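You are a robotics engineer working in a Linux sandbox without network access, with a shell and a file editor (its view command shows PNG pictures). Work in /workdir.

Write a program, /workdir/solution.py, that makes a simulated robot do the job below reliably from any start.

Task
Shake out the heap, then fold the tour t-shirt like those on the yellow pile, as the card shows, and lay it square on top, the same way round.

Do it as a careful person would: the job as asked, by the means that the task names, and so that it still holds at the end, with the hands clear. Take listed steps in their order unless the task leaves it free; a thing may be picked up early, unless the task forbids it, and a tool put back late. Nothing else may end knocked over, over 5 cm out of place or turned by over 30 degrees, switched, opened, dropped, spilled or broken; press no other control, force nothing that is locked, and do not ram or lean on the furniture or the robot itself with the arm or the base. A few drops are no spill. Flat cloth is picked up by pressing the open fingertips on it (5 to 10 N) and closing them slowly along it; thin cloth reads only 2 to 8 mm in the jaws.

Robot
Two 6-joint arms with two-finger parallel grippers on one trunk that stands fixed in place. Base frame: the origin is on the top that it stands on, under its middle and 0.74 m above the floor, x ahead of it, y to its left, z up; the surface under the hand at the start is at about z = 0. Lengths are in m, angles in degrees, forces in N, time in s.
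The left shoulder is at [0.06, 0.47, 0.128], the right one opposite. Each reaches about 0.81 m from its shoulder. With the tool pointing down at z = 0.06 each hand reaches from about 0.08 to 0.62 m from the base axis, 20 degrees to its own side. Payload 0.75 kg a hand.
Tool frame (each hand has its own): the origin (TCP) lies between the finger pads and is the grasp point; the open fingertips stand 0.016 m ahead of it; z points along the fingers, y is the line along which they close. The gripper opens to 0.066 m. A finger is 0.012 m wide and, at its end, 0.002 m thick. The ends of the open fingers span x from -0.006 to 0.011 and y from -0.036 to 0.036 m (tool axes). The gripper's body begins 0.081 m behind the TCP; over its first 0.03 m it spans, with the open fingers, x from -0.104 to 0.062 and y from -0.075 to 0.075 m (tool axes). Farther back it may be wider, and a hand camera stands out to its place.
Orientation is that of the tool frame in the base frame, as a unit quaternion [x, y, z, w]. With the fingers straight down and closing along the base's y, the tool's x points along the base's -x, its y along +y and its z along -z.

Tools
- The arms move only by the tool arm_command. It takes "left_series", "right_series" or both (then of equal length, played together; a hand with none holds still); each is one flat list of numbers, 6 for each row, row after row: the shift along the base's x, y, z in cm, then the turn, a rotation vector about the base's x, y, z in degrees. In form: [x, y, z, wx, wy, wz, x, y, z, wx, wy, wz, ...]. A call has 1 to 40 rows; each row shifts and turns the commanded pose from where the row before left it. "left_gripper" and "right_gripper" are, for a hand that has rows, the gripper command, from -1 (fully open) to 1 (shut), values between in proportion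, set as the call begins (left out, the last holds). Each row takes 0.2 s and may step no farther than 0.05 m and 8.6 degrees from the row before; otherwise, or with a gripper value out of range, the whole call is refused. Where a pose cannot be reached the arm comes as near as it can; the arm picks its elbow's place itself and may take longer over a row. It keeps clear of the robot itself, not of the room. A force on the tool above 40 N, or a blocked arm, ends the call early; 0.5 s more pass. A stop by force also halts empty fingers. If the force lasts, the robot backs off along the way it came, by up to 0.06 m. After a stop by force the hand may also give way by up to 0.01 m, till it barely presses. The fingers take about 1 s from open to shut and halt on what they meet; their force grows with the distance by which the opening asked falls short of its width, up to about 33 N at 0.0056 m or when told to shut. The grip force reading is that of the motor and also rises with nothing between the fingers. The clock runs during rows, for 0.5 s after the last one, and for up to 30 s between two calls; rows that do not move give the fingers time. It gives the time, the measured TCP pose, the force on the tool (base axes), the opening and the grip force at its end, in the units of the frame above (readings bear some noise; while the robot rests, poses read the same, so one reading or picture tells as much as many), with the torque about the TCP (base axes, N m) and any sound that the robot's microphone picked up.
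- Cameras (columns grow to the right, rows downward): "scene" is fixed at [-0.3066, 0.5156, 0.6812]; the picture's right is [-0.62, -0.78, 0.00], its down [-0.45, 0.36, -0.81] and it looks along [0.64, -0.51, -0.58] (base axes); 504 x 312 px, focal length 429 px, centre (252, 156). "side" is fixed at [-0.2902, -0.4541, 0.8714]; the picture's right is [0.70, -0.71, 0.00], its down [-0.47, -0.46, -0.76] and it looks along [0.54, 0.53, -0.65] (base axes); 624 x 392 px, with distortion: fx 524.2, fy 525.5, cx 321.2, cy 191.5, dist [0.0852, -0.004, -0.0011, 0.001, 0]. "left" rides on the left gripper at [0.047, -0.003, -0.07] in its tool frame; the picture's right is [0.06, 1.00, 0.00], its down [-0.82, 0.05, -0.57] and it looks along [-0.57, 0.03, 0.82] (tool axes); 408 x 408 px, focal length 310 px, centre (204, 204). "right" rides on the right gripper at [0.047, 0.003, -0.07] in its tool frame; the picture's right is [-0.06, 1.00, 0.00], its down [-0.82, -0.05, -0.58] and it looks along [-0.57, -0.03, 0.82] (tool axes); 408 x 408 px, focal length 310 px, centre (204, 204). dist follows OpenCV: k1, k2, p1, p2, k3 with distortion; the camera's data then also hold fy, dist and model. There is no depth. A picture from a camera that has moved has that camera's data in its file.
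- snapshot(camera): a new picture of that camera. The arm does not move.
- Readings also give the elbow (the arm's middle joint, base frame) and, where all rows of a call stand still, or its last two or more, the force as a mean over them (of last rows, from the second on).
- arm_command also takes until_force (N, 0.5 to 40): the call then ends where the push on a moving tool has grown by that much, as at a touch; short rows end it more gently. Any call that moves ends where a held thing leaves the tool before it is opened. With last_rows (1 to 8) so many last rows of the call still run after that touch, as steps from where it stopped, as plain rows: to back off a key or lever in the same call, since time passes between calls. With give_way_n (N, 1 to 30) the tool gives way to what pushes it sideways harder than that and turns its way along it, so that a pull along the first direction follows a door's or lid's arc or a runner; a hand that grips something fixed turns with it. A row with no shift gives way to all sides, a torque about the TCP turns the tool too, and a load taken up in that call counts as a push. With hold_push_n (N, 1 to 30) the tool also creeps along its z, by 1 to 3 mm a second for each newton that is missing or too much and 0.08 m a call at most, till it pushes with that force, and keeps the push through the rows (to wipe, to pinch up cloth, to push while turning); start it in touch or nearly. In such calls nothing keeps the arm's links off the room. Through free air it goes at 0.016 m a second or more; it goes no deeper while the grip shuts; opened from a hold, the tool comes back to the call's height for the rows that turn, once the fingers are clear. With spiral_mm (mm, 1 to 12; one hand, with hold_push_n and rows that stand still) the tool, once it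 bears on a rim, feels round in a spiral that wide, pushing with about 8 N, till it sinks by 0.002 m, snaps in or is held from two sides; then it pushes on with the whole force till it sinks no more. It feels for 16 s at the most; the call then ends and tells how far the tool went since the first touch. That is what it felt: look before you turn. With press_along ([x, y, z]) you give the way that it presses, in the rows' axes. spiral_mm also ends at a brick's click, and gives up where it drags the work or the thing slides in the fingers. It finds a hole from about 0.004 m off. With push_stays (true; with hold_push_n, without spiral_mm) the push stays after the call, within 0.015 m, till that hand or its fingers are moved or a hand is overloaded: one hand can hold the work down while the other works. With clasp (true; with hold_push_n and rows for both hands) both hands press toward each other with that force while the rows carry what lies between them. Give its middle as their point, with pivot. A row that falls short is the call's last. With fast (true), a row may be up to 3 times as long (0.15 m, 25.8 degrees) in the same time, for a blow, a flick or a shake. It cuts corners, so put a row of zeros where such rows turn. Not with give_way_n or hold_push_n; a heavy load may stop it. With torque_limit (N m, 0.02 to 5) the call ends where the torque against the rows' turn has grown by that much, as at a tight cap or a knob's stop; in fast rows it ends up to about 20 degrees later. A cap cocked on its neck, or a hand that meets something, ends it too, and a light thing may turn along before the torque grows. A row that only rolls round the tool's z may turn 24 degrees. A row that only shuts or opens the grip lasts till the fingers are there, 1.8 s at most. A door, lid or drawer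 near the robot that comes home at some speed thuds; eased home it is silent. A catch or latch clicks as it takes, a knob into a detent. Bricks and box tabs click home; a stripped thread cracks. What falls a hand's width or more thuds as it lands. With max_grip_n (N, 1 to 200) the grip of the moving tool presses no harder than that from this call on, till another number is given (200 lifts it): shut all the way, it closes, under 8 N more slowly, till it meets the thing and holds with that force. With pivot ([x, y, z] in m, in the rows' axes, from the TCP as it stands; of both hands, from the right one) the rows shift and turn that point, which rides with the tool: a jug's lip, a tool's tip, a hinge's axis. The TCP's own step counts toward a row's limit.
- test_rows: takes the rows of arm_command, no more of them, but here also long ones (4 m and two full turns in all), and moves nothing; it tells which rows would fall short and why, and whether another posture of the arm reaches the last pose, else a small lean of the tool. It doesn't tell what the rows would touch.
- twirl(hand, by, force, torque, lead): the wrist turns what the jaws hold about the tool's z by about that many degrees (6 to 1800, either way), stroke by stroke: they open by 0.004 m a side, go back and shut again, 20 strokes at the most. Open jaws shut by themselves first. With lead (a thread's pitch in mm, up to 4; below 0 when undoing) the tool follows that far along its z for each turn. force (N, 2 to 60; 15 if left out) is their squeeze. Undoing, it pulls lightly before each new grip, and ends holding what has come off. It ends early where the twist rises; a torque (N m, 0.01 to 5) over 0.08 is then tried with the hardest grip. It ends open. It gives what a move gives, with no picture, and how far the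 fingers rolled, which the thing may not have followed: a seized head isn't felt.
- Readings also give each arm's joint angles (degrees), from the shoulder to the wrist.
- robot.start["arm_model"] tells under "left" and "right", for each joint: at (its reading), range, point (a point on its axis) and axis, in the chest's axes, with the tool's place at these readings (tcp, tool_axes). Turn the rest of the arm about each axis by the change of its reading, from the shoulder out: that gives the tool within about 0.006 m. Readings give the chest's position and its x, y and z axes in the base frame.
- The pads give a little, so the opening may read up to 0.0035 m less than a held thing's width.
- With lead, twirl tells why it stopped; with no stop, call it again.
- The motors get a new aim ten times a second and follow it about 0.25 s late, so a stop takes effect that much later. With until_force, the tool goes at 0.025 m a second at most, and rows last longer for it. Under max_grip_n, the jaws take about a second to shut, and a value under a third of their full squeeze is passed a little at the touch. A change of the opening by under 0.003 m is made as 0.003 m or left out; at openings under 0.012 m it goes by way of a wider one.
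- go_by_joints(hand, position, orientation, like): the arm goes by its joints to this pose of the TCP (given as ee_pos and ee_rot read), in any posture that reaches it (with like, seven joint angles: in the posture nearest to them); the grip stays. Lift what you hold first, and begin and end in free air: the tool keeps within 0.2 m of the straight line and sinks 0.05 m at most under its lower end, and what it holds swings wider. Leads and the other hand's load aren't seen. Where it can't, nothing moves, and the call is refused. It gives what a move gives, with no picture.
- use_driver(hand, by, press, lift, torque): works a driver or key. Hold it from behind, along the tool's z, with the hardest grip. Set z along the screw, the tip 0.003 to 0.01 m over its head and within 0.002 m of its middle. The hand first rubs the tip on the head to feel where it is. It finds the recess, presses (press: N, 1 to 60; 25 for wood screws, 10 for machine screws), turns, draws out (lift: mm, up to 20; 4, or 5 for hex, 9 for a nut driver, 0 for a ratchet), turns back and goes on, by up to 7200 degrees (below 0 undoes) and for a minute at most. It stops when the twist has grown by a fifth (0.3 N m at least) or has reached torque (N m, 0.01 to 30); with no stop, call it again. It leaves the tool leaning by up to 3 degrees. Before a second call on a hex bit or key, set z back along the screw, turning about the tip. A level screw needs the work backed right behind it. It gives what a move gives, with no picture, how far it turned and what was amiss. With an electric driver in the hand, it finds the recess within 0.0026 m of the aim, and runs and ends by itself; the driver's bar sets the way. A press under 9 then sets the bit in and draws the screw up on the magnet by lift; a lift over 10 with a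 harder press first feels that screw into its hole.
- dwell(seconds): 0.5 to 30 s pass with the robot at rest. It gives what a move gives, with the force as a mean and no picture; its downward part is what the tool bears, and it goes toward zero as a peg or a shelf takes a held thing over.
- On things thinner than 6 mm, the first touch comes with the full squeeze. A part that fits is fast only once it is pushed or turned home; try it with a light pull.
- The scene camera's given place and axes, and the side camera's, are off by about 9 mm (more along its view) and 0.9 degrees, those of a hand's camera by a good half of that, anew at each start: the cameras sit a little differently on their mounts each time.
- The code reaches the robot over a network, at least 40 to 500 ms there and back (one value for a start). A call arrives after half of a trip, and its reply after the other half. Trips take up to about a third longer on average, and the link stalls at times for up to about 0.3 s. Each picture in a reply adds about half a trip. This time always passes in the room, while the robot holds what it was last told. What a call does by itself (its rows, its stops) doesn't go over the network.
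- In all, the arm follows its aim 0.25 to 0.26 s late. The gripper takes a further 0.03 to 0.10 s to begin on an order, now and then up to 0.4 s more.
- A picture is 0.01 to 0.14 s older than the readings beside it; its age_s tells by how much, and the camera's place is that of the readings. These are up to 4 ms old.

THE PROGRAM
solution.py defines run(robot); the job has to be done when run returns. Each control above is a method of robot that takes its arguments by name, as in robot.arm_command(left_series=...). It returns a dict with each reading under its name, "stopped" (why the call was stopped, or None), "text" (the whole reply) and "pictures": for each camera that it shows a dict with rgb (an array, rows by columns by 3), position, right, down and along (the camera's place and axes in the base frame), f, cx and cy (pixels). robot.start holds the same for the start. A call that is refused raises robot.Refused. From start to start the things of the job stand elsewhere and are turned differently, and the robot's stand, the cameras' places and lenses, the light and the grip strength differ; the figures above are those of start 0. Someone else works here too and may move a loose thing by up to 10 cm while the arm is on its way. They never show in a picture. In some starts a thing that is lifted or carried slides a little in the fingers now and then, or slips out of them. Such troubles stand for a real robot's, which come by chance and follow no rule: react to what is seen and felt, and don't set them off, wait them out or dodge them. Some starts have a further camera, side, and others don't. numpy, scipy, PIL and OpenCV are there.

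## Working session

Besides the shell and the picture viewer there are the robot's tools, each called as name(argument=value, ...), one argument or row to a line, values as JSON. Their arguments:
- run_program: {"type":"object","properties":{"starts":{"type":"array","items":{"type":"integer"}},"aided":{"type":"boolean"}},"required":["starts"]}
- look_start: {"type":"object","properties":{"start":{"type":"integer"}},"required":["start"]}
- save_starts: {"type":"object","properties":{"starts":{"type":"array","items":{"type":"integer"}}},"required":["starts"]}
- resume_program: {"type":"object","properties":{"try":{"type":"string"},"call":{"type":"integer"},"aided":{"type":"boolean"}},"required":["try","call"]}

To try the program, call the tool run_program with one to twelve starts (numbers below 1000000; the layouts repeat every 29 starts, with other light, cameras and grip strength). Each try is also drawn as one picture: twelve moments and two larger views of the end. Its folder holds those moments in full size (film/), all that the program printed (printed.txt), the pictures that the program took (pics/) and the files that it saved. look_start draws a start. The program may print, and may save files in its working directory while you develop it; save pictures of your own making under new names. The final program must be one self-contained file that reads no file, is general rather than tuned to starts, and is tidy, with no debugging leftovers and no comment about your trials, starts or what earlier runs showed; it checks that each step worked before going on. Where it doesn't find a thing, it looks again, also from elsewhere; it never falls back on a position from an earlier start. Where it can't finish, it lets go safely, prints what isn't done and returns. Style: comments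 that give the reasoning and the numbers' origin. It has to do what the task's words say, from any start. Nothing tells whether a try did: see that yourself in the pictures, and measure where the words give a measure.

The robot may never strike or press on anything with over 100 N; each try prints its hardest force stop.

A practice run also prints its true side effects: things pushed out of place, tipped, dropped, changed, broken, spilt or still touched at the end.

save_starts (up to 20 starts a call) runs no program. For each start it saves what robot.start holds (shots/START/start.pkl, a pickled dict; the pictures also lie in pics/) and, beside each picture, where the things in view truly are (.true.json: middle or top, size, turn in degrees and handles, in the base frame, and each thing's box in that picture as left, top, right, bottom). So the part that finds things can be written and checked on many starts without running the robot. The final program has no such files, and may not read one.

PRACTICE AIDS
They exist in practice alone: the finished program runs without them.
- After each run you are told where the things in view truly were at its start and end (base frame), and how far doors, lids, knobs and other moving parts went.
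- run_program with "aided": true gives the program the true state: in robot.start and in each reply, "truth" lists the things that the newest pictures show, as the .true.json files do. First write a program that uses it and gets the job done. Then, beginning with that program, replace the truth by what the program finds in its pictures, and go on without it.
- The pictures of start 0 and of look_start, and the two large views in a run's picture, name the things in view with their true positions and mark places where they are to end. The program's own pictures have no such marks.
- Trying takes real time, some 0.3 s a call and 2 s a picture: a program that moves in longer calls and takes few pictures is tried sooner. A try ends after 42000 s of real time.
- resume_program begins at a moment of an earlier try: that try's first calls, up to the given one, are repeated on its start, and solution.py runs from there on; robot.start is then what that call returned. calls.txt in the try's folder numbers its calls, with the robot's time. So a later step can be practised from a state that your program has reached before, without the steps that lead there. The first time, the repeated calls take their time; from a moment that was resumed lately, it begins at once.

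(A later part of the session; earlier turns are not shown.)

```bash
cd /workdir; cat src/30_arms.py src/40_see.py
```

```text
# -------------------------------------------------------------------- arms

ROW = 0.2                           # seconds
PLAIN_ROW, FAST_ROW = (0.049, 8.4), (0.147, 25.0)     # a little under the limits of a row
BRISK, CALM, GENTLE = 0.5, 0.25, 0.1    # speeds in m/s


class Arms:
    """Both arms, with the poses that they were last sent to, all in true (calibrated) terms."""

    def __init__(self, robot):
        self.robot, self.reply = robot, robot.start
        self.calibration = Calibration(set(robot.start["pictures"]) | set(HANDS))
        self.opening = {h: robot.start[h + "_width"] for h in HANDS}
        self.aim, self.pose = {}, {}
        self.take_readings()

    def reading(self, hand):
        return (np.array(self.reply[hand + "_ee_pos"], float),
                Rotation.from_quat(self.reply[hand + "_ee_rot"]).as_matrix())

    def tool(self, hand):
        return self.calibration.true_tool(hand, *self.reading(hand))

    def take_readings(self):
        """After a stop the robot aims at where its hands are, and so must the next rows."""
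        for hand in HANDS:
            self.aim[hand] = self.reading(hand)
            self.pose[hand] = pose_of(hand, *self.tool(hand))

    def width(self, hand):
        return self.reply[hand + "_width"]

    def holds(self, hand):
        """Empty shut jaws read 0, and cloth in them 2 mm or more."""
        return self.opening[hand] == 0 and self.width(hand) > 0.0007

    def move(self):
        return Move(self)

    def play(self, paths, openings, **options):
        """Run one row for each pose of the paths; returns why the robot stopped, if it did."""
        moving = [h for h in HANDS if h in openings or np.ptp(paths[h], axis=0).any()]
        aims = {h: [self.aim[h]] + [self.calibration.reading_for(h, p[:3], axes_of(h, p)) for p in paths[h][1:]]
                for h in moving or HANDS}
        rows = np.array([[np.r_[b[0] - a[0], turn_vector(b[1] @ a[1].T)] for a, b in zip(aim, aim[1:])]
                         for aim in aims.values()])
        steps = np.stack([length(rows[..., :3]), length(rows[..., 3:])], axis=-1).max(axis=0)
        fast = bool((steps > PLAIN_ROW).any()) and "hold_push_n" not in options
        parts = np.maximum(np.ceil((steps / (FAST_ROW if fast else PLAIN_ROW)).max(axis=1)), 1).astype(int)
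        rows = np.repeat(rows / parts[:, None], parts, axis=1) * [100, 100, 100, 1, 1, 1]
        if fast:
            options["fast"] = True
        for hand, opening in openings.items():
            options[hand + "_gripper"] = 1 - 2 * opening / FULL_OPENING
        self.opening.update(openings)
        for first in range(0, rows.shape[1], 40):
            series = {h + "_series": r[first:first + 40].ravel().round(4).tolist() for h, r in zip(aims, rows)}
            self.reply = self.robot.arm_command(**series, **options)
            if self.reply["stopped"]:
                self.take_readings()
                return self.reply["stopped"]
        for hand in aims:
            self.aim[hand], self.pose[hand] = aims[hand][-1], paths[hand][-1]
        return None


class Move:
    """Legs of a movement of both hands, gathered so that they run without a halt between them."""

    def __init__(self, arms):
        self.arms = arms
        self.paths = {h: [arms.pose[h]] for h in HANDS}
        self.last = dict(arms.pose)

    def to(self, goals, speed=BRISK, rows=None):
        """A straight leg to a pose, or to a point with the fingers as they are, for each hand named."""
        goals = {h: np.r_[g, self.last[h][len(g):]] for h, g in goals.items()}
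        if rows is None:
            steps = [eased(h, g) - self.paths[h][-1] for h, g in goals.items()]
            rows = max(int(np.ceil(max(length(s[:3]) / (speed * ROW), length(s[3:]) / 21, 0.1))) for s in steps)
        for hand, path in self.paths.items():
            if hand in goals:
                path += [eased(hand, p) for p in np.linspace(path[-1], eased(hand, goals[hand]), rows + 1)[1:]]
            else:
                path += [path[-1]] * rows
        self.last.update(goals)
        return self

    def by(self, shift, hands=HANDS, speed=BRISK, rows=None):
        return self.to({h: self.last[h][:3] + shift for h in hands}, speed, rows)

    def wait(self, seconds):
        return self.to({}, rows=round(seconds / ROW))

    def run(self, openings=None, **options):
        return self.arms.play(self.paths, openings or {}, **options)


def fingertips(axes, opening):
    """The corners of both fingers' ends, from the TCP."""
    return np.array([[x, y * opening / 2, TIP] for x in (-0.004, 0.008) for y in (-1, 1)]) @ axes.T


def touching(hand, xy, z, axes, opening=FULL_OPENING):
    """The pose with the middle between the fingertips over xy and the lowest of them at z."""
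    tips = fingertips(axes, opening)
    return pose_of(hand, at(xy - tips.mean(axis=0)[:2], z - tips[:, 2].min()), axes)


def pinch_pose(hand, xy, closing, room, z=0.0, roll_near=0.0, slack=40, scoop=0.0):
    """A pose for a pinch at xy that closes along the heading given, within the slack, or None.

    Both fingertips have to bear, so a far reach leans the tool about its closing line only.
    Beyond 38 degrees the gripper's body would come within 1 cm of the table.
    """
    found = []
    for off in np.arange(-(slack // 10) * 10, slack + 1, 10):
        for flip in (0, 180):
            upright = rz(closing + off + flip - 90) @ DOWN
            for lean in sorted(range(-36, 37, 4), key=abs) if scoop == 0 else (0, -8, 8, -16, 16):
                if np.hypot(lean, scoop) > 40:
                    break
                tilt = turn(upright[:, 1] * lean) @ turn(np.cross(toward(closing + off), UP) * -scoop)
                pose = touching(hand, xy, z, tilt @ upright)
                if abs(pose[5]) < 168 and beyond(hand, pose) == 0 and room.gap(hand, pose) > 0.008:
                    found.append((abs(off) + 0.7 * abs(lean) + 0.1 * abs(pose[5] - roll_near), pose))
                    break
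    return min(found, key=lambda f: f[0])[1] if found else None


def viewing(hand, point, target, roll):
    """The pose at point, near the roll given, from which the hand's camera looks at the target."""
    point = np.asarray(point, float)
    axes = axes_of(hand, place(point, roll=roll))
    for _ in range(3):
        offset, camera = MOUNT[hand]
        sight = unit(np.subtract(target, point + axes @ offset))
        axes = turn(np.degrees(np.cross(axes @ camera[:, 2], sight))) @ axes
    return pose_of(hand, point, axes)
# ------------------------------------------------------------------ seeing

GRID = map_xy(np.indices(MAP_SHAPE)[::-1].transpose(1, 2, 0))     # table coordinates of all map cells


def yellowness(rgb):
    """Log of green over blue, which shade leaves alone: grey 0, wood near 0.4, the shirts over 0.7."""
    soft = blur(rgb, 0.7) + 6
    return np.log(soft[..., 1] / soft[..., 2])


def polygon(corners):
    mask = np.zeros(MAP_SHAPE, np.uint8)
    cv2.fillPoly(mask, [np.round(map_cell(corners) * 16).astype(np.int32)], 1, shift=4)
    return mask > 0


def patches(mask):
    """The connected parts of a mask with their holes filled, largest first."""
    outlines = cv2.findContours(mask.astype(np.uint8), cv2.RETR_EXTERNAL, cv2.CHAIN_APPROX_NONE)[0]
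    return [cv2.drawContours(np.zeros(mask.shape, np.uint8), [c], 0, 1, -1) > 0
            for c in sorted(outlines, key=cv2.contourArea, reverse=True)[:6] if cv2.contourArea(c) > 50]


def outline(mask):
    found = cv2.findContours(mask.astype(np.uint8), cv2.RETR_EXTERNAL, cv2.CHAIN_APPROX_NONE)[0]
    return map_xy(max(found, key=len)[:, 0])


def area(mask):
    return mask.sum() * CELL**2


class Eyes:
    """Takes pictures and tells cloth from wood in them."""

    def __init__(self, arms):
        self.arms = arms
        self.fixed = [n for n in arms.robot.start["pictures"] if n not in HANDS]
        self.wood = {}

    def snap(self, *names):
        shots = [Picture(n, self.arms.robot.snapshot(camera=n)["pictures"][n]) for n in names]
        return [self.arms.calibration.correct(p) for p in shots]

    def learn_wood(self, pictures):
        """Each camera has its own colour cast: take the commonest tint within the arms' reach."""
        near = length(GRID - (0.3, 0.0)) < 0.33
        for name in {p.name for p in pictures}:
            tints = np.concatenate([p.on_map(yellowness(p.rgb))[near] for p in pictures if p.name == name])
            counts, edges = np.histogram(tints, np.arange(0.24, 0.6, 0.02))
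            self.wood[name] = edges[counts.argmax()] + 0.01

    def top(self, pictures, z=0.004):
        return Top([(p, yellowness(p.rgb) - self.wood[p.name]) for p in pictures], z)


class Top:
    """The table from above, put together from pictures as if all in them lay at the height z."""

    def __init__(self, views, z):
        total, tint = np.full(MAP_SHAPE, 1e-6, np.float32), np.zeros(MAP_SHAPE, np.float32)
        self.rgb = np.zeros(MAP_SHAPE + (3,), np.float32)
        self.bare = np.zeros(MAP_SHAPE, bool)
        for picture, excess in views:
            # Robot, card and print are greyer than wood; their blurred rims would pass for wood.
            clear = picture.on_map(shrink(excess > -0.11, 3).astype(np.float32), z) > 0.99
            here = picture.on_map(excess, z)
            self.bare |= clear & (here < 0.1)
            # The steepest view counts by far the most, as it shifts raised cloth the least.
            weight = clear * np.exp(-5 * length(GRID - picture.pos[:2]) / picture.pos[2]).astype(np.float32)
            total += weight
            tint += weight * here
            self.rgb += weight[..., None] * picture.on_map(picture.rgb, z)
        self.seen = total > 2e-6
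        self.rgb /= total[..., None]
        self.yellow = tint / total > 0.19     # halfway between wood and cloth


class Room:
    """What the hands have to keep clear of: the card, the cameras' post and the arms' own feet."""
    # Points on the outside of a gripper, from the extents in the robot's description.
    GRIPPER = np.array([[x, y, z] for z in (-0.081, -0.111) for x, y in
                        ((0.062, 0), (-0.104, -0.02), (-0.104, 0.02), (-0.025, -0.075), (-0.025, 0.075),
                         (0.025, -0.075), (0.025, 0.075))] + [[0, -0.04, TIP], [0, 0.04, TIP]])

    def __init__(self, top):
        # The card is what hides the wood beyond the work area; it leans back by 20 degrees.
        self.card = ~grow(top.seen, 3) & (GRID[..., 0] > 0.42) & (abs(GRID[..., 1]) < 0.42)
        foot = GRID[::4, ::4][self.card[::4, ::4]]
        self.cloud = cKDTree([at(p + (0.34 * z, 0), z) for z in np.arange(0, 0.28, 0.018) for p in foot])

    def gap(self, hand, pose):
        axes = axes_of(hand, pose)
        elbow, wrist = links(hand, joints(hand, pose[:3], axes))[:2]
        body = pose[:3] + self.GRIPPER @ axes.T
        arm = np.vstack([np.linspace(elbow, wrist, 8), np.linspace(wrist, pose[:3] - 0.1 * axes[:, 2], 3)])
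        points, radii = np.vstack([body, arm]), np.r_[np.zeros(len(body)), np.full(len(arm), 0.035)]
        post = length(points[:, :2]) - np.where(points[:, 2] < 0.07, 0.05, 0.025)
        own = length(body[:, :2] - SHOULDER[hand][:2])[body[:, 2] < 0.19] - 0.085
        return min((np.minimum(self.cloud.query(points)[0], post) - radii).min(), own.min(initial=1))
```

```bash
cd /workdir; cat dev/runA.py dev/goA.py dev/build.py dev/logged.py dev/lib.py
```

```text
SURVEY={'left':[((.3,.3,.25),-20,0,0),((.33,.1,.22),-10,0,0),((.33,.1,.22),0,0,-80),((.42,.38,.4),30,0,-165),((.42,.2,.42),30,0,-165),((.22,.12,.4),30,0,-165)],
        'right':[((.3,-.35,.25),-20,0,0),((.3,-.2,.22),-10,0,0),((.3,-.2,.22),0,0,80),((.35,-.15,.4),30,0,165),((.13,-.22,.4),30,0,165),((.25,-.2,.4),35,0,165)]}
LOOK={'left':place((.31,.2,.47),35,0,-165),'right':place((.28,-.06,.46),52,0,165)}
PARK={'left':place((.35,.42,.3),0,0,-90),'right':place((.33,-.33,.3),0,0,90)}
class Job:
    def __init__(s,robot,V):
        s.r=robot; s.V=V; s.a=Arms(robot); s.e=Eyes(s.a); s.n=0
    def note(s,*a,**k): s.r.note(*a,**k)
    def shirt(s): return s.r.truth['tour t-shirt']
    def survey(s):
        P=[]
        for l,r in zip(*SURVEY.values()):
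            s.a.move().to({'left':place(*l),'right':place(*r)}).run(); P+=s.e.snap(*HANDS)
        P+=s.e.snap(*s.e.fixed); fit=s.a.calibration.fit(P); s.e.learn_wood(P); s.note('cal',fit=fit,errors=s.a.calibration.errors,wood=s.e.wood)
        for h in HANDS: s.a.pose[h]=pose_of(h,*s.a.calibration.true_tool(h,*s.a.aim[h]))
        T=s.e.top([p for p in P if p.name in HANDS]); p=s.r.truth['folded tour t-shirt']
        s.pile=np.array(p['centre'][:2]); s.pile_dir=p['yaw']+90
        s.pile_mask=polygon(s.pile+np.array([[1,1],[1,-1],[-1,-1],[-1,1]])*[.135,.122]@rz(s.pile_dir)[:2,:2].T)
        solid=Room(T).card; s.solid=solid; s.R=Room(T); s.room=cv2.distanceTransform((~solid).astype(np.uint8),cv2.DIST_L2,5)*CELL
        return s.cloth(T)
    def clear(s,xy): c=map_cell(xy).astype(int); return s.room[c[1],c[0]]
    def cloth(s,T): return patches(shrink(grow(T.yellow&~s.pile_mask&~s.solid,2),2))[0]
    def look(s,tag,hands=HANDS,open_=True):
        m=s.a.move()
        if open_: m.wait(.4).to({h:s.a.pose[h][:3]+[0,0,.05] for h in hands},CALM)
        m.to({h:np.r_[s.a.pose[h][:2]*.8+LOOK[h][:2]*.2,.2] for h in hands},rows=2).to({h:LOOK[h] for h in hands}).run({h:FULL_OPENING for h in hands})
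        P=s.e.snap(*hands); s.note('look',tag,truth=s.shirt()); return s.cloth(s.e.top(P))
    def pinch(s,poses,tag,opening=FULL_OPENING,z=0):
        """poses: touching the table"""
        V=s.V; m=s.a.move(); up=lambda d:{h:p+[0,0,d+z,0,0,0] for h,p in poses.items()}
        m.to(up(.07)).to(up(.012),rows=2).to(up(-V['depth']),rows=1).wait(.2); st=m.run({h:opening for h in poses})
        f0={h:s.a.reply[h+'_force'] for h in poses}
        if V['pics']: s.e.snap(*poses)
        kw=dict(hold_push_n=V['push']) if V['push'] and not z else {}
        st2=s.a.move().wait(np.ceil(opening/.066*3)*.2+(.4 if kw else 0)).run({h:0 for h in poses},**kw)
        s.note('pinch',tag,poses=poses,f0=f0,f1={h:s.a.reply[h+'_force'] for h in poses},w={h:s.a.width(h) for h in poses},st=(st,st2))
        s.e.snap(*poses)
    def held(s,*hands):
        s.note('held',w={h:s.a.width(h) for h in hands},stop=s.a.reply['stopped']); return all(s.a.holds(h) for h in hands)
    def shake(s,m,hands,d):
        for i in range(s.V['shakes']): m.by(-np.array(d),hands,rows=1).by(np.array(d),hands,rows=1)
        return m
    def drag_lay(s,end,tag,back=False):
        x=min(.34,.2+s.clear((.2,0))-.16); A,B=(np.array([.40,.44]),np.array([x-.02,-.05])) if back else (np.array([x,-.04]),np.array([x+.04,.47])); roll=np.clip(s.a.pose['left'][5],-120,0)
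        top=place(at(A,.56),40,0,roll)
        m=s.a.move().by(UP*.06,['left'],CALM).to({'left':top,'right':PARK['right']}); s.shake(m,['left'],s.V['shake']); m.wait(.4).run()
        if not s.held('left'): return False
        s.e.snap(*s.e.fixed); s.note('hang',tag,truth=s.shirt())
        m=s.a.move().to({'left':place(at(A+(B-A)*.15,.4),30,0,roll)},.4).to({'left':place(at(A+(B-A)*.5,.2),0,0,roll)},.4)
        m.to({'left':at(A+(B-A)*.85,.07),**end},.4).to({'left':at(B,.035)},CALM).run()
        return s.held('left')
    def tip(s,mask,origin,inset):
        o=outline(mask); t=o[np.argmax(length(o-origin[:2]))]; return s.corner(mask,t,inset)
    def corner(s,mask,t,inset):
        near=mask&(length(GRID-t)<.055); d=unit(GRID[near].mean(0)-t); return t+d*inset,heading(d)+90
    def pose(s,h,xy,closing,**k):
        p=pinch_pose(h,xy,closing,s.R,roll_near=-60 if h=='left' else 60,**k)
        if p is None: raise Trouble('reach %s %s'%(h,xy))
        return p
    def unfold(s,mask):
        V=s.V
        for i in range(3):
            c=GRID[mask].mean(0); s.pinch({'left':s.pose('left',c,0,slack=90)},'heap',z=V['heap_z']-.02*i)
            if s.drag_lay({},'heap'): break
            mask=s.look('heap miss',['left'])
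        else: raise Trouble('heap')
        end=s.a.pose['left']; mask=s.look('lay1',['left'])
        if V['quick']: return mask
        for i in range(3):
            s.pinch({'left':s.pose('left',*s.tip(mask,end,V['inset']+.012*i))},'tip1')
            s.a.move().by(UP*.07,['left'],CALM).run()
            if s.held('left') and s.drag_lay({'right':viewing('right',(.34,-.14,.27),(.37,.04,0),-35)},'tip1'): break
            mask=s.look('tip miss',['left'])
        else: raise Trouble('tip1')
        for i in range(3):
            mask=s.cloth(s.e.top(s.e.snap('right'))); s.note('look','lay2',truth=s.shirt())
            xy,cl=s.tip(mask,s.a.pose['left'],V['inset']+.012*i); s.pinch({'right':s.pose('right',xy,cl,slack=60)},'tip2')
            span=length(xy-s.a.pose['left'][:2]); s.a.move().by(UP*.05,['right'],CALM).run()
            if s.held('right'): break
            s.a.move().to({'right':viewing('right',(.34,-.14,.27),(.37,.04,0),-35)}).run({'right':FULL_OPENING})
        else: raise Trouble('tip2')
        span+=V['stretch']; xr=min(.44,.2+s.clear((.2,-.1))-.085); d=toward(85)*span; r=np.array([xr,min(-.06,.38-span),0])
        at2=lambda dx,z:{'right':r+[dx,0,z],'left':r+d+[dx,0,z]}
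        m=s.a.move().to(at2(-.1,.38),.4); s.shake(m,HANDS,(.08,0,.06)).to(at2(-.22,.33),.4).wait(.2).to(at2(-.03,.07),.3).to(at2(0,.03),CALM).run(); s.held(*HANDS)
        return s.look('diagonal')
    def hem_hold(s,mask,far):
        V=s.V
        for i in range(4):
            C=np.array(s.shirt()['own_corners'])[:2,:2]; C=C[np.argsort(-length(C-SHOULDER['right'][:2]))]; g=[s.corner(mask,c,V['inset']+.006*i) for c in C]
            o=outline(mask); deep=[length(o-c).min() for c in C]; s.note('hems',C=C,deep=deep)
            if pinch_pose('right',*g[1],s.R,slack=60) is None or length(C[0]-C[1])<.17 or (max(deep)>.05 and i==0 and s.n==0):
                k=int(np.argmin(deep)); s.pinch({'left':s.pose('left',*g[k],slack=90)},'fetch'); s.a.move().by(UP*.07,['left'],CALM).to({'right':PARK['right']}).run()
                if s.held('left'): s.drag_lay({},'fetch',True)
                mask=s.look('fetch'); continue
            s.pinch({h:s.pose(h,*k,slack=60) for h,k in zip(HANDS,g)},'hem'); s.a.move().by(UP*.06,speed=CALM).run()
            if s.held(*HANDS): break
            mask=s.look('hem miss')
        else: raise Trouble('hem')
        s.n+=1
        half=max(length(C[0]-C[1]),V['W'])/2-V['inset']*.7+V['stretch']/2; phi=V['phi']; a=toward(phi); goal=phi+(-90 if far=='left' else 90)
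        centre=np.array([V['x'],-.01,0]); h0=heading(s.a.pose['left'][:2]-s.a.pose['right'][:2]); r0={h:s.a.pose[h][5]-bearing(h,s.a.pose[h]) for h in HANDS}
        def both(c,hd,z):
            o={}
            for h,k in(('left',1),('right',-1)):
                p=at(c+k*half*toward(hd),z); o[h]=place(p,0,0,np.clip(r0[h]+bearing(h,p)-(hd-h0),-160,160))
            return o
        mid=np.array([.3,.03,0]); m=s.a.move().to(both(mid+[0,.05,0],(h0+90)/2,.3),.4).to(both(mid,90,.55),.4); s.shake(m,HANDS,(.07,0,.07)).wait(.4).run()
        s.e.snap(*s.e.fixed); s.note('hang','hem',truth=s.shirt())
        m=s.a.move()
        for k in(1/3,2/3,1): m.to(both(mid+(centre-mid)*k,90+(goal-90)*k,.55-.03*k),.4)
        m.wait(.4)
        for t,z in V['fling']: m.to(both(centre+a*t,goal,z),rows=1)
        m.run(); s.held(*HANDS); return s.look('hem lay')
    def frame(s):
        t=s.shirt(); C=np.array(t['own_corners'])[:,:2]; o=C[:2].mean(0); a=unit(np.array(t['neck'][:2])-o); n=np.array([a[1],-a[0]]); return o,a,n,C,t
    def edge(s,h,p,outward,opening,scoop=0):
        """pinch across an edge at p"""
        V=s.V; xy=p-outward*V['edge_in']; return s.pose(h,xy,heading(outward),slack=50,scoop=scoop),xy
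    def arc(s,pairs,z_end,tag,lift=.55,back=None):
        m=s.a.move(); S={h:s.a.pose[h].copy() for h in pairs}
        def pose(h,xy,z): p=at(xy,z); return place(p,0,0,np.clip(S[h][5]+bearing(h,p)-bearing(h,S[h]),-168,168))
        n=7 if back is None else 9
        if back is not None:
            m.to({h:pose(h,a,.07) for h,(a,b) in pairs.items()},CALM).to({h:pose(h,a+back[0],back[1]) for h,(a,b) in pairs.items()},CALM).wait(.2)
            for k in np.linspace(0,1,n+1)[1:]: m.to({h:pose(h,(a+back[0])*(1-k)+b*k,z_end+TIP+(back[1]-z_end-TIP)*(1-k**3)+.03*np.sin(np.pi*k)) for h,(a,b) in pairs.items()},rows=1)
        else:
            for k in np.linspace(0,np.pi,n+1)[1:]:
                m.to({h:pose(h,a+(b-a)*(1-np.cos(k))/2,TIP+z_end*k/np.pi+(length(b-a)*lift/2+.012)*np.sin(k)) for h,(a,b) in pairs.items()},rows=1)
        m.run(); s.held(*pairs); s.e.snap(*pairs); s.a.move().wait(.2).run({h:s.V['release'] for h in pairs})
        s.a.move().by(UP*.05,list(pairs),CALM).run({h:s.V['release'] for h in pairs}); return s.look(tag,open_=False)
    def fold(s,mask):
        V=s.V; o,a,n,C,t=s.frame(); half=length(C[0]-C[1])/2; L=length(np.array(t['neck'][:2])-o); s.note('dims',half=half,L=L,span=length(C[2]-C[3]))
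        for k in(1,-1):
            o2,a2,n2,C,t=s.frame(); hem=C[np.argmax(k*C[:2]@n)]; tip=C[2+np.argmax(k*C[2:]@n)]
            pr,r=s.edge('right',hem+a*.03,k*n,V['open'],V['scoop']); l,cl=s.corner(mask,tip,V['inset']); pl=s.pose('left',l,cl,slack=60)
            s.pinch({'left':pl,'right':pr},'side',V['open']); mirror=lambda p:p-2*n*((p-o)@n-k*.1)
            mask=s.arc({'left':(l,mirror(l)),'right':(r,mirror(r)-k*n*V['over'])},.008,'side%d'%k)
        t=s.shirt(); neck=np.array(t['neck'][:2]); P=GRID[mask]; v=(P-o)@a; top=np.percentile(v,99.7); u=(P[(v>.02)&(v<.1)]-o)@n; mid=(np.percentile(u,1)+np.percentile(u,99))/2; o=o+n*mid
        shift=(o+a*top/2)[1]+.04; g={h:s.edge(h,o+n*k*.078,-a,V['open']) for h,k in(('left',1),('right',-1))}
        s.pinch({h:p for h,(p,_) in g.items()},'hem fold',V['open']); rad=top/2; bz=.16
        back=-a*(shift-(rad+.02-np.sqrt((rad+.02)**2-bz**2)))
        mask=s.arc({h:(xy,xy+a*(top-shift-.02-2*V['edge_in'])) for h,(_,xy) in g.items()},.012,'hem fold',back=(back,bz))
        P=GRID[mask]; v=(P-o)@a; top=np.percentile(v,99.5); u=(P[v>top-.1]-o)@n; o=o+n*(np.percentile(u,1)+np.percentile(u,99))/2+a*top
        g={h:s.pose(h,o+n*k*.075-a*V['bundle_in'],phi,slack=50) for h,k,phi in(('left',1,heading(a)+V['bundle_turn']),('right',-1,heading(a)-V['bundle_turn']))}
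        s.pinch(g,'bundle'); h0=heading(n); r0={h:s.a.pose[h][5]-bearing(h,s.a.pose[h]) for h in HANDS}; pa=toward(s.pile_dir)
        def both(c,hd,z):
            o={}
            for h,k in(('left',1),('right',-1)):
                p=at(c[:2]+k*.078*toward(hd)[:2],z); o[h]=place(p,0,0,np.clip(r0[h]+bearing(h,p)-(hd-h0),-165,165))
            return o
        end=at(s.pile,0)+pa*(.115-V['bundle_in']); first=end-pa*.19; first+=pa*max(0,.11-(first+.078*toward(s.pile_dir+90))[0]); goal=s.pile_dir+90
        m=s.a.move().to(both(o-a*.03,h0,.08),CALM).to(both(o-a*.12,h0,.2),CALM).to(both(o-a*.2,h0,.33),CALM).run(); s.held(*HANDS); s.e.snap(*s.e.fixed); s.note('hang','bundle',truth=s.shirt())
        m=s.a.move().to(both((first[:2]+o-a*.2)/2,(goal+h0)/2,.33),CALM).to(both(first,goal,.31),CALM).wait(.4).to(both(first+pa*.02,goal,.25),CALM).to(both((first+end)/2+pa*.03,goal,.16),CALM).to(both(end,goal,.075),CALM).run(); s.held(*HANDS)
        s.a.move().wait(.4).by(UP*.06+pa*.02,speed=CALM).to({'left':PARK['left'],'right':place(at(s.pile+[.02,.04],.42),35,0,165)}).run({h:FULL_OPENING for h in HANDS}); s.e.snap('right',*s.e.fixed); s.note('look','done',truth=s.shirt())
    def run(s):
        mask=s.survey()
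        if not s.V.get('flat'):
            mask=s.unfold(mask)
            for i in range(3):
                mask=s.hem_hold(mask,s.V['far']); o,a,n,C,t=s.frame()
                if t['lies_open']>.85 and length(C[0]-C[1])>.24 and abs(heading(a)-80)<30: break
                if s.r.t>s.V['t_max']: raise Trouble('not flat')
            else: raise Trouble('not flat')
        else: mask=s.look('flat')
        s.fold(mask)
BASE=dict(quick=False,depth=.003,push=0,pics=False,shakes=3,shake=(0,.06,.12),heap_z=.045,inset=.03,stretch=.01,W=.29,phi=80,x=.28,far='left',
    fling=[(-.02,.52),(.10,.50),(.22,.42),(.26,.32),(.21,.22),(.14,.15),(.08,.10),(.03,.06),(0,.04),(-.02,.03)],edge_in=.012,open=.045,scoop=0,over=0,release=.03,bundle_in=.025,bundle_turn=0,t_max=130)
LANES={0:dict(pics=True),
 28:dict(push=7,heap_z=.06,pics=True),
 21:dict(depth=.005,heap_z=.075,far='right'),
 11:dict(depth=.002,inset=.02,shakes=0,heap_z=.06,pics=True),
 8:dict(push=7,inset=.04,shake=(0,.1,.1),far='right'),
 18:dict(quick=True,heap_z=.06,pics=True),
 3:dict(quick=True,far='right',shakes=5,shake=(0,0,.14)),
 1:dict(quick=True,heap_z=.03,shakes=4,shake=(0,.14,0),depth=.004,inset=.025),
 2:dict(quick=True,heap_z=.06,shakes=0,push=6,stretch=.03),
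 4:dict(depth=.004,inset=.025,heap_z=.06,shakes=2,stretch=.04,scoop=25),
 5:dict(quick=True,depth=.004,inset=.02,heap_z=.07,shakes=2,stretch=.02,open=.066,edge_in=.02),
 6:dict(depth=.003,inset=.015,heap_z=.05,shakes=2,shake=(0,0,.14),stretch=.025,open=.035)}
def run(robot):
    import traceback
    cv2.setNumThreads(1)
    R=Logged(robot); R.until=time.time()+100*60; V={**BASE,'t_max':100,**LANES[int(os.getcwd().split('start')[-1].split('_')[0])]}; R.note('variant',V=V)
    try: Job(R,V).run()
    except Exception: R.note('error',text=traceback.format_exc())
# usage: build.py runfile  -> solution.py (dev build)
import glob,sys
s=''.join(open(f).read()+'\n\n' for f in sorted(glob.glob('/workdir/src/[1-8]*.py')))
s+=open('/workdir/dev/logged.py').read()+''.join(open('/workdir/dev/'+f).read() for f in sys.argv[1:])
s='import os\nos.environ.setdefault("OPENBLAS_NUM_THREADS","1")\n'+s
open('/workdir/solution.py','w').write(s); compile(s,'s','exec')
import os,pickle,time
class Logged:
    """Wraps the robot: every call goes to log.pkl (a stream of pickles)."""
    def __init__(s,robot,path='log.pkl'):
        s.r=robot; s.start=robot.start; s.Refused=robot.Refused; s.f=open(path,'wb'); s.truth={}; s.t=0; s.until=1e18; s.put('start',{},robot.start)
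    def put(s,kind,args,r):
        s.t=r.get('time_s',s.t); r=dict(r)
        for t in r.get('truth') or []:
            k=t['name']
            if not(k.startswith('folded') and t['centre'][2]<.02): s.truth[k]=t
        r['pictures']={k:{**p,'rgb':cv2.imencode('.jpg',np.ascontiguousarray(p['rgb']),[1,98,cv2.IMWRITE_JPEG_SAMPLING_FACTOR,cv2.IMWRITE_JPEG_SAMPLING_FACTOR_444])[1]} for k,p in (r.get('pictures') or {}).items()}
        pickle.dump((kind,s.t,time.time(),args,r),s.f); s.f.flush()
    def note(s,*a,**k):
        pickle.dump(('note',s.t,time.time(),a,k),s.f); s.f.flush()
    def __getattr__(s,name):
        fn=getattr(s.r,name)
        def call(**k):
            if time.time()>s.until: raise TimeoutError('wall')
            r=fn(**k); s.put(name,k,r); return r
        return call
def read_log(path):
    f=open(path,'rb'); o=[]
    while True:
        try: e=pickle.load(f)
        except Exception: return o
        if e[0]!='note':
            for p in e[4]['pictures'].values(): p['rgb']=cv2.imdecode(p['rgb'],1)
        o.append(e)
import os
os.environ.setdefault('OPENBLAS_NUM_THREADS','1')
import glob,pickle,json,sys,time
for _f in sorted(glob.glob('/workdir/src/[1-8]*.py')): exec(compile(open(_f).read(),_f,'exec'))
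np.set_printoptions(precision=3,suppress=True,linewidth=220)
sys.path.insert(0,'/workdir/dev')
from m import mont
exec(open('/workdir/dev/logged.py').read())
```

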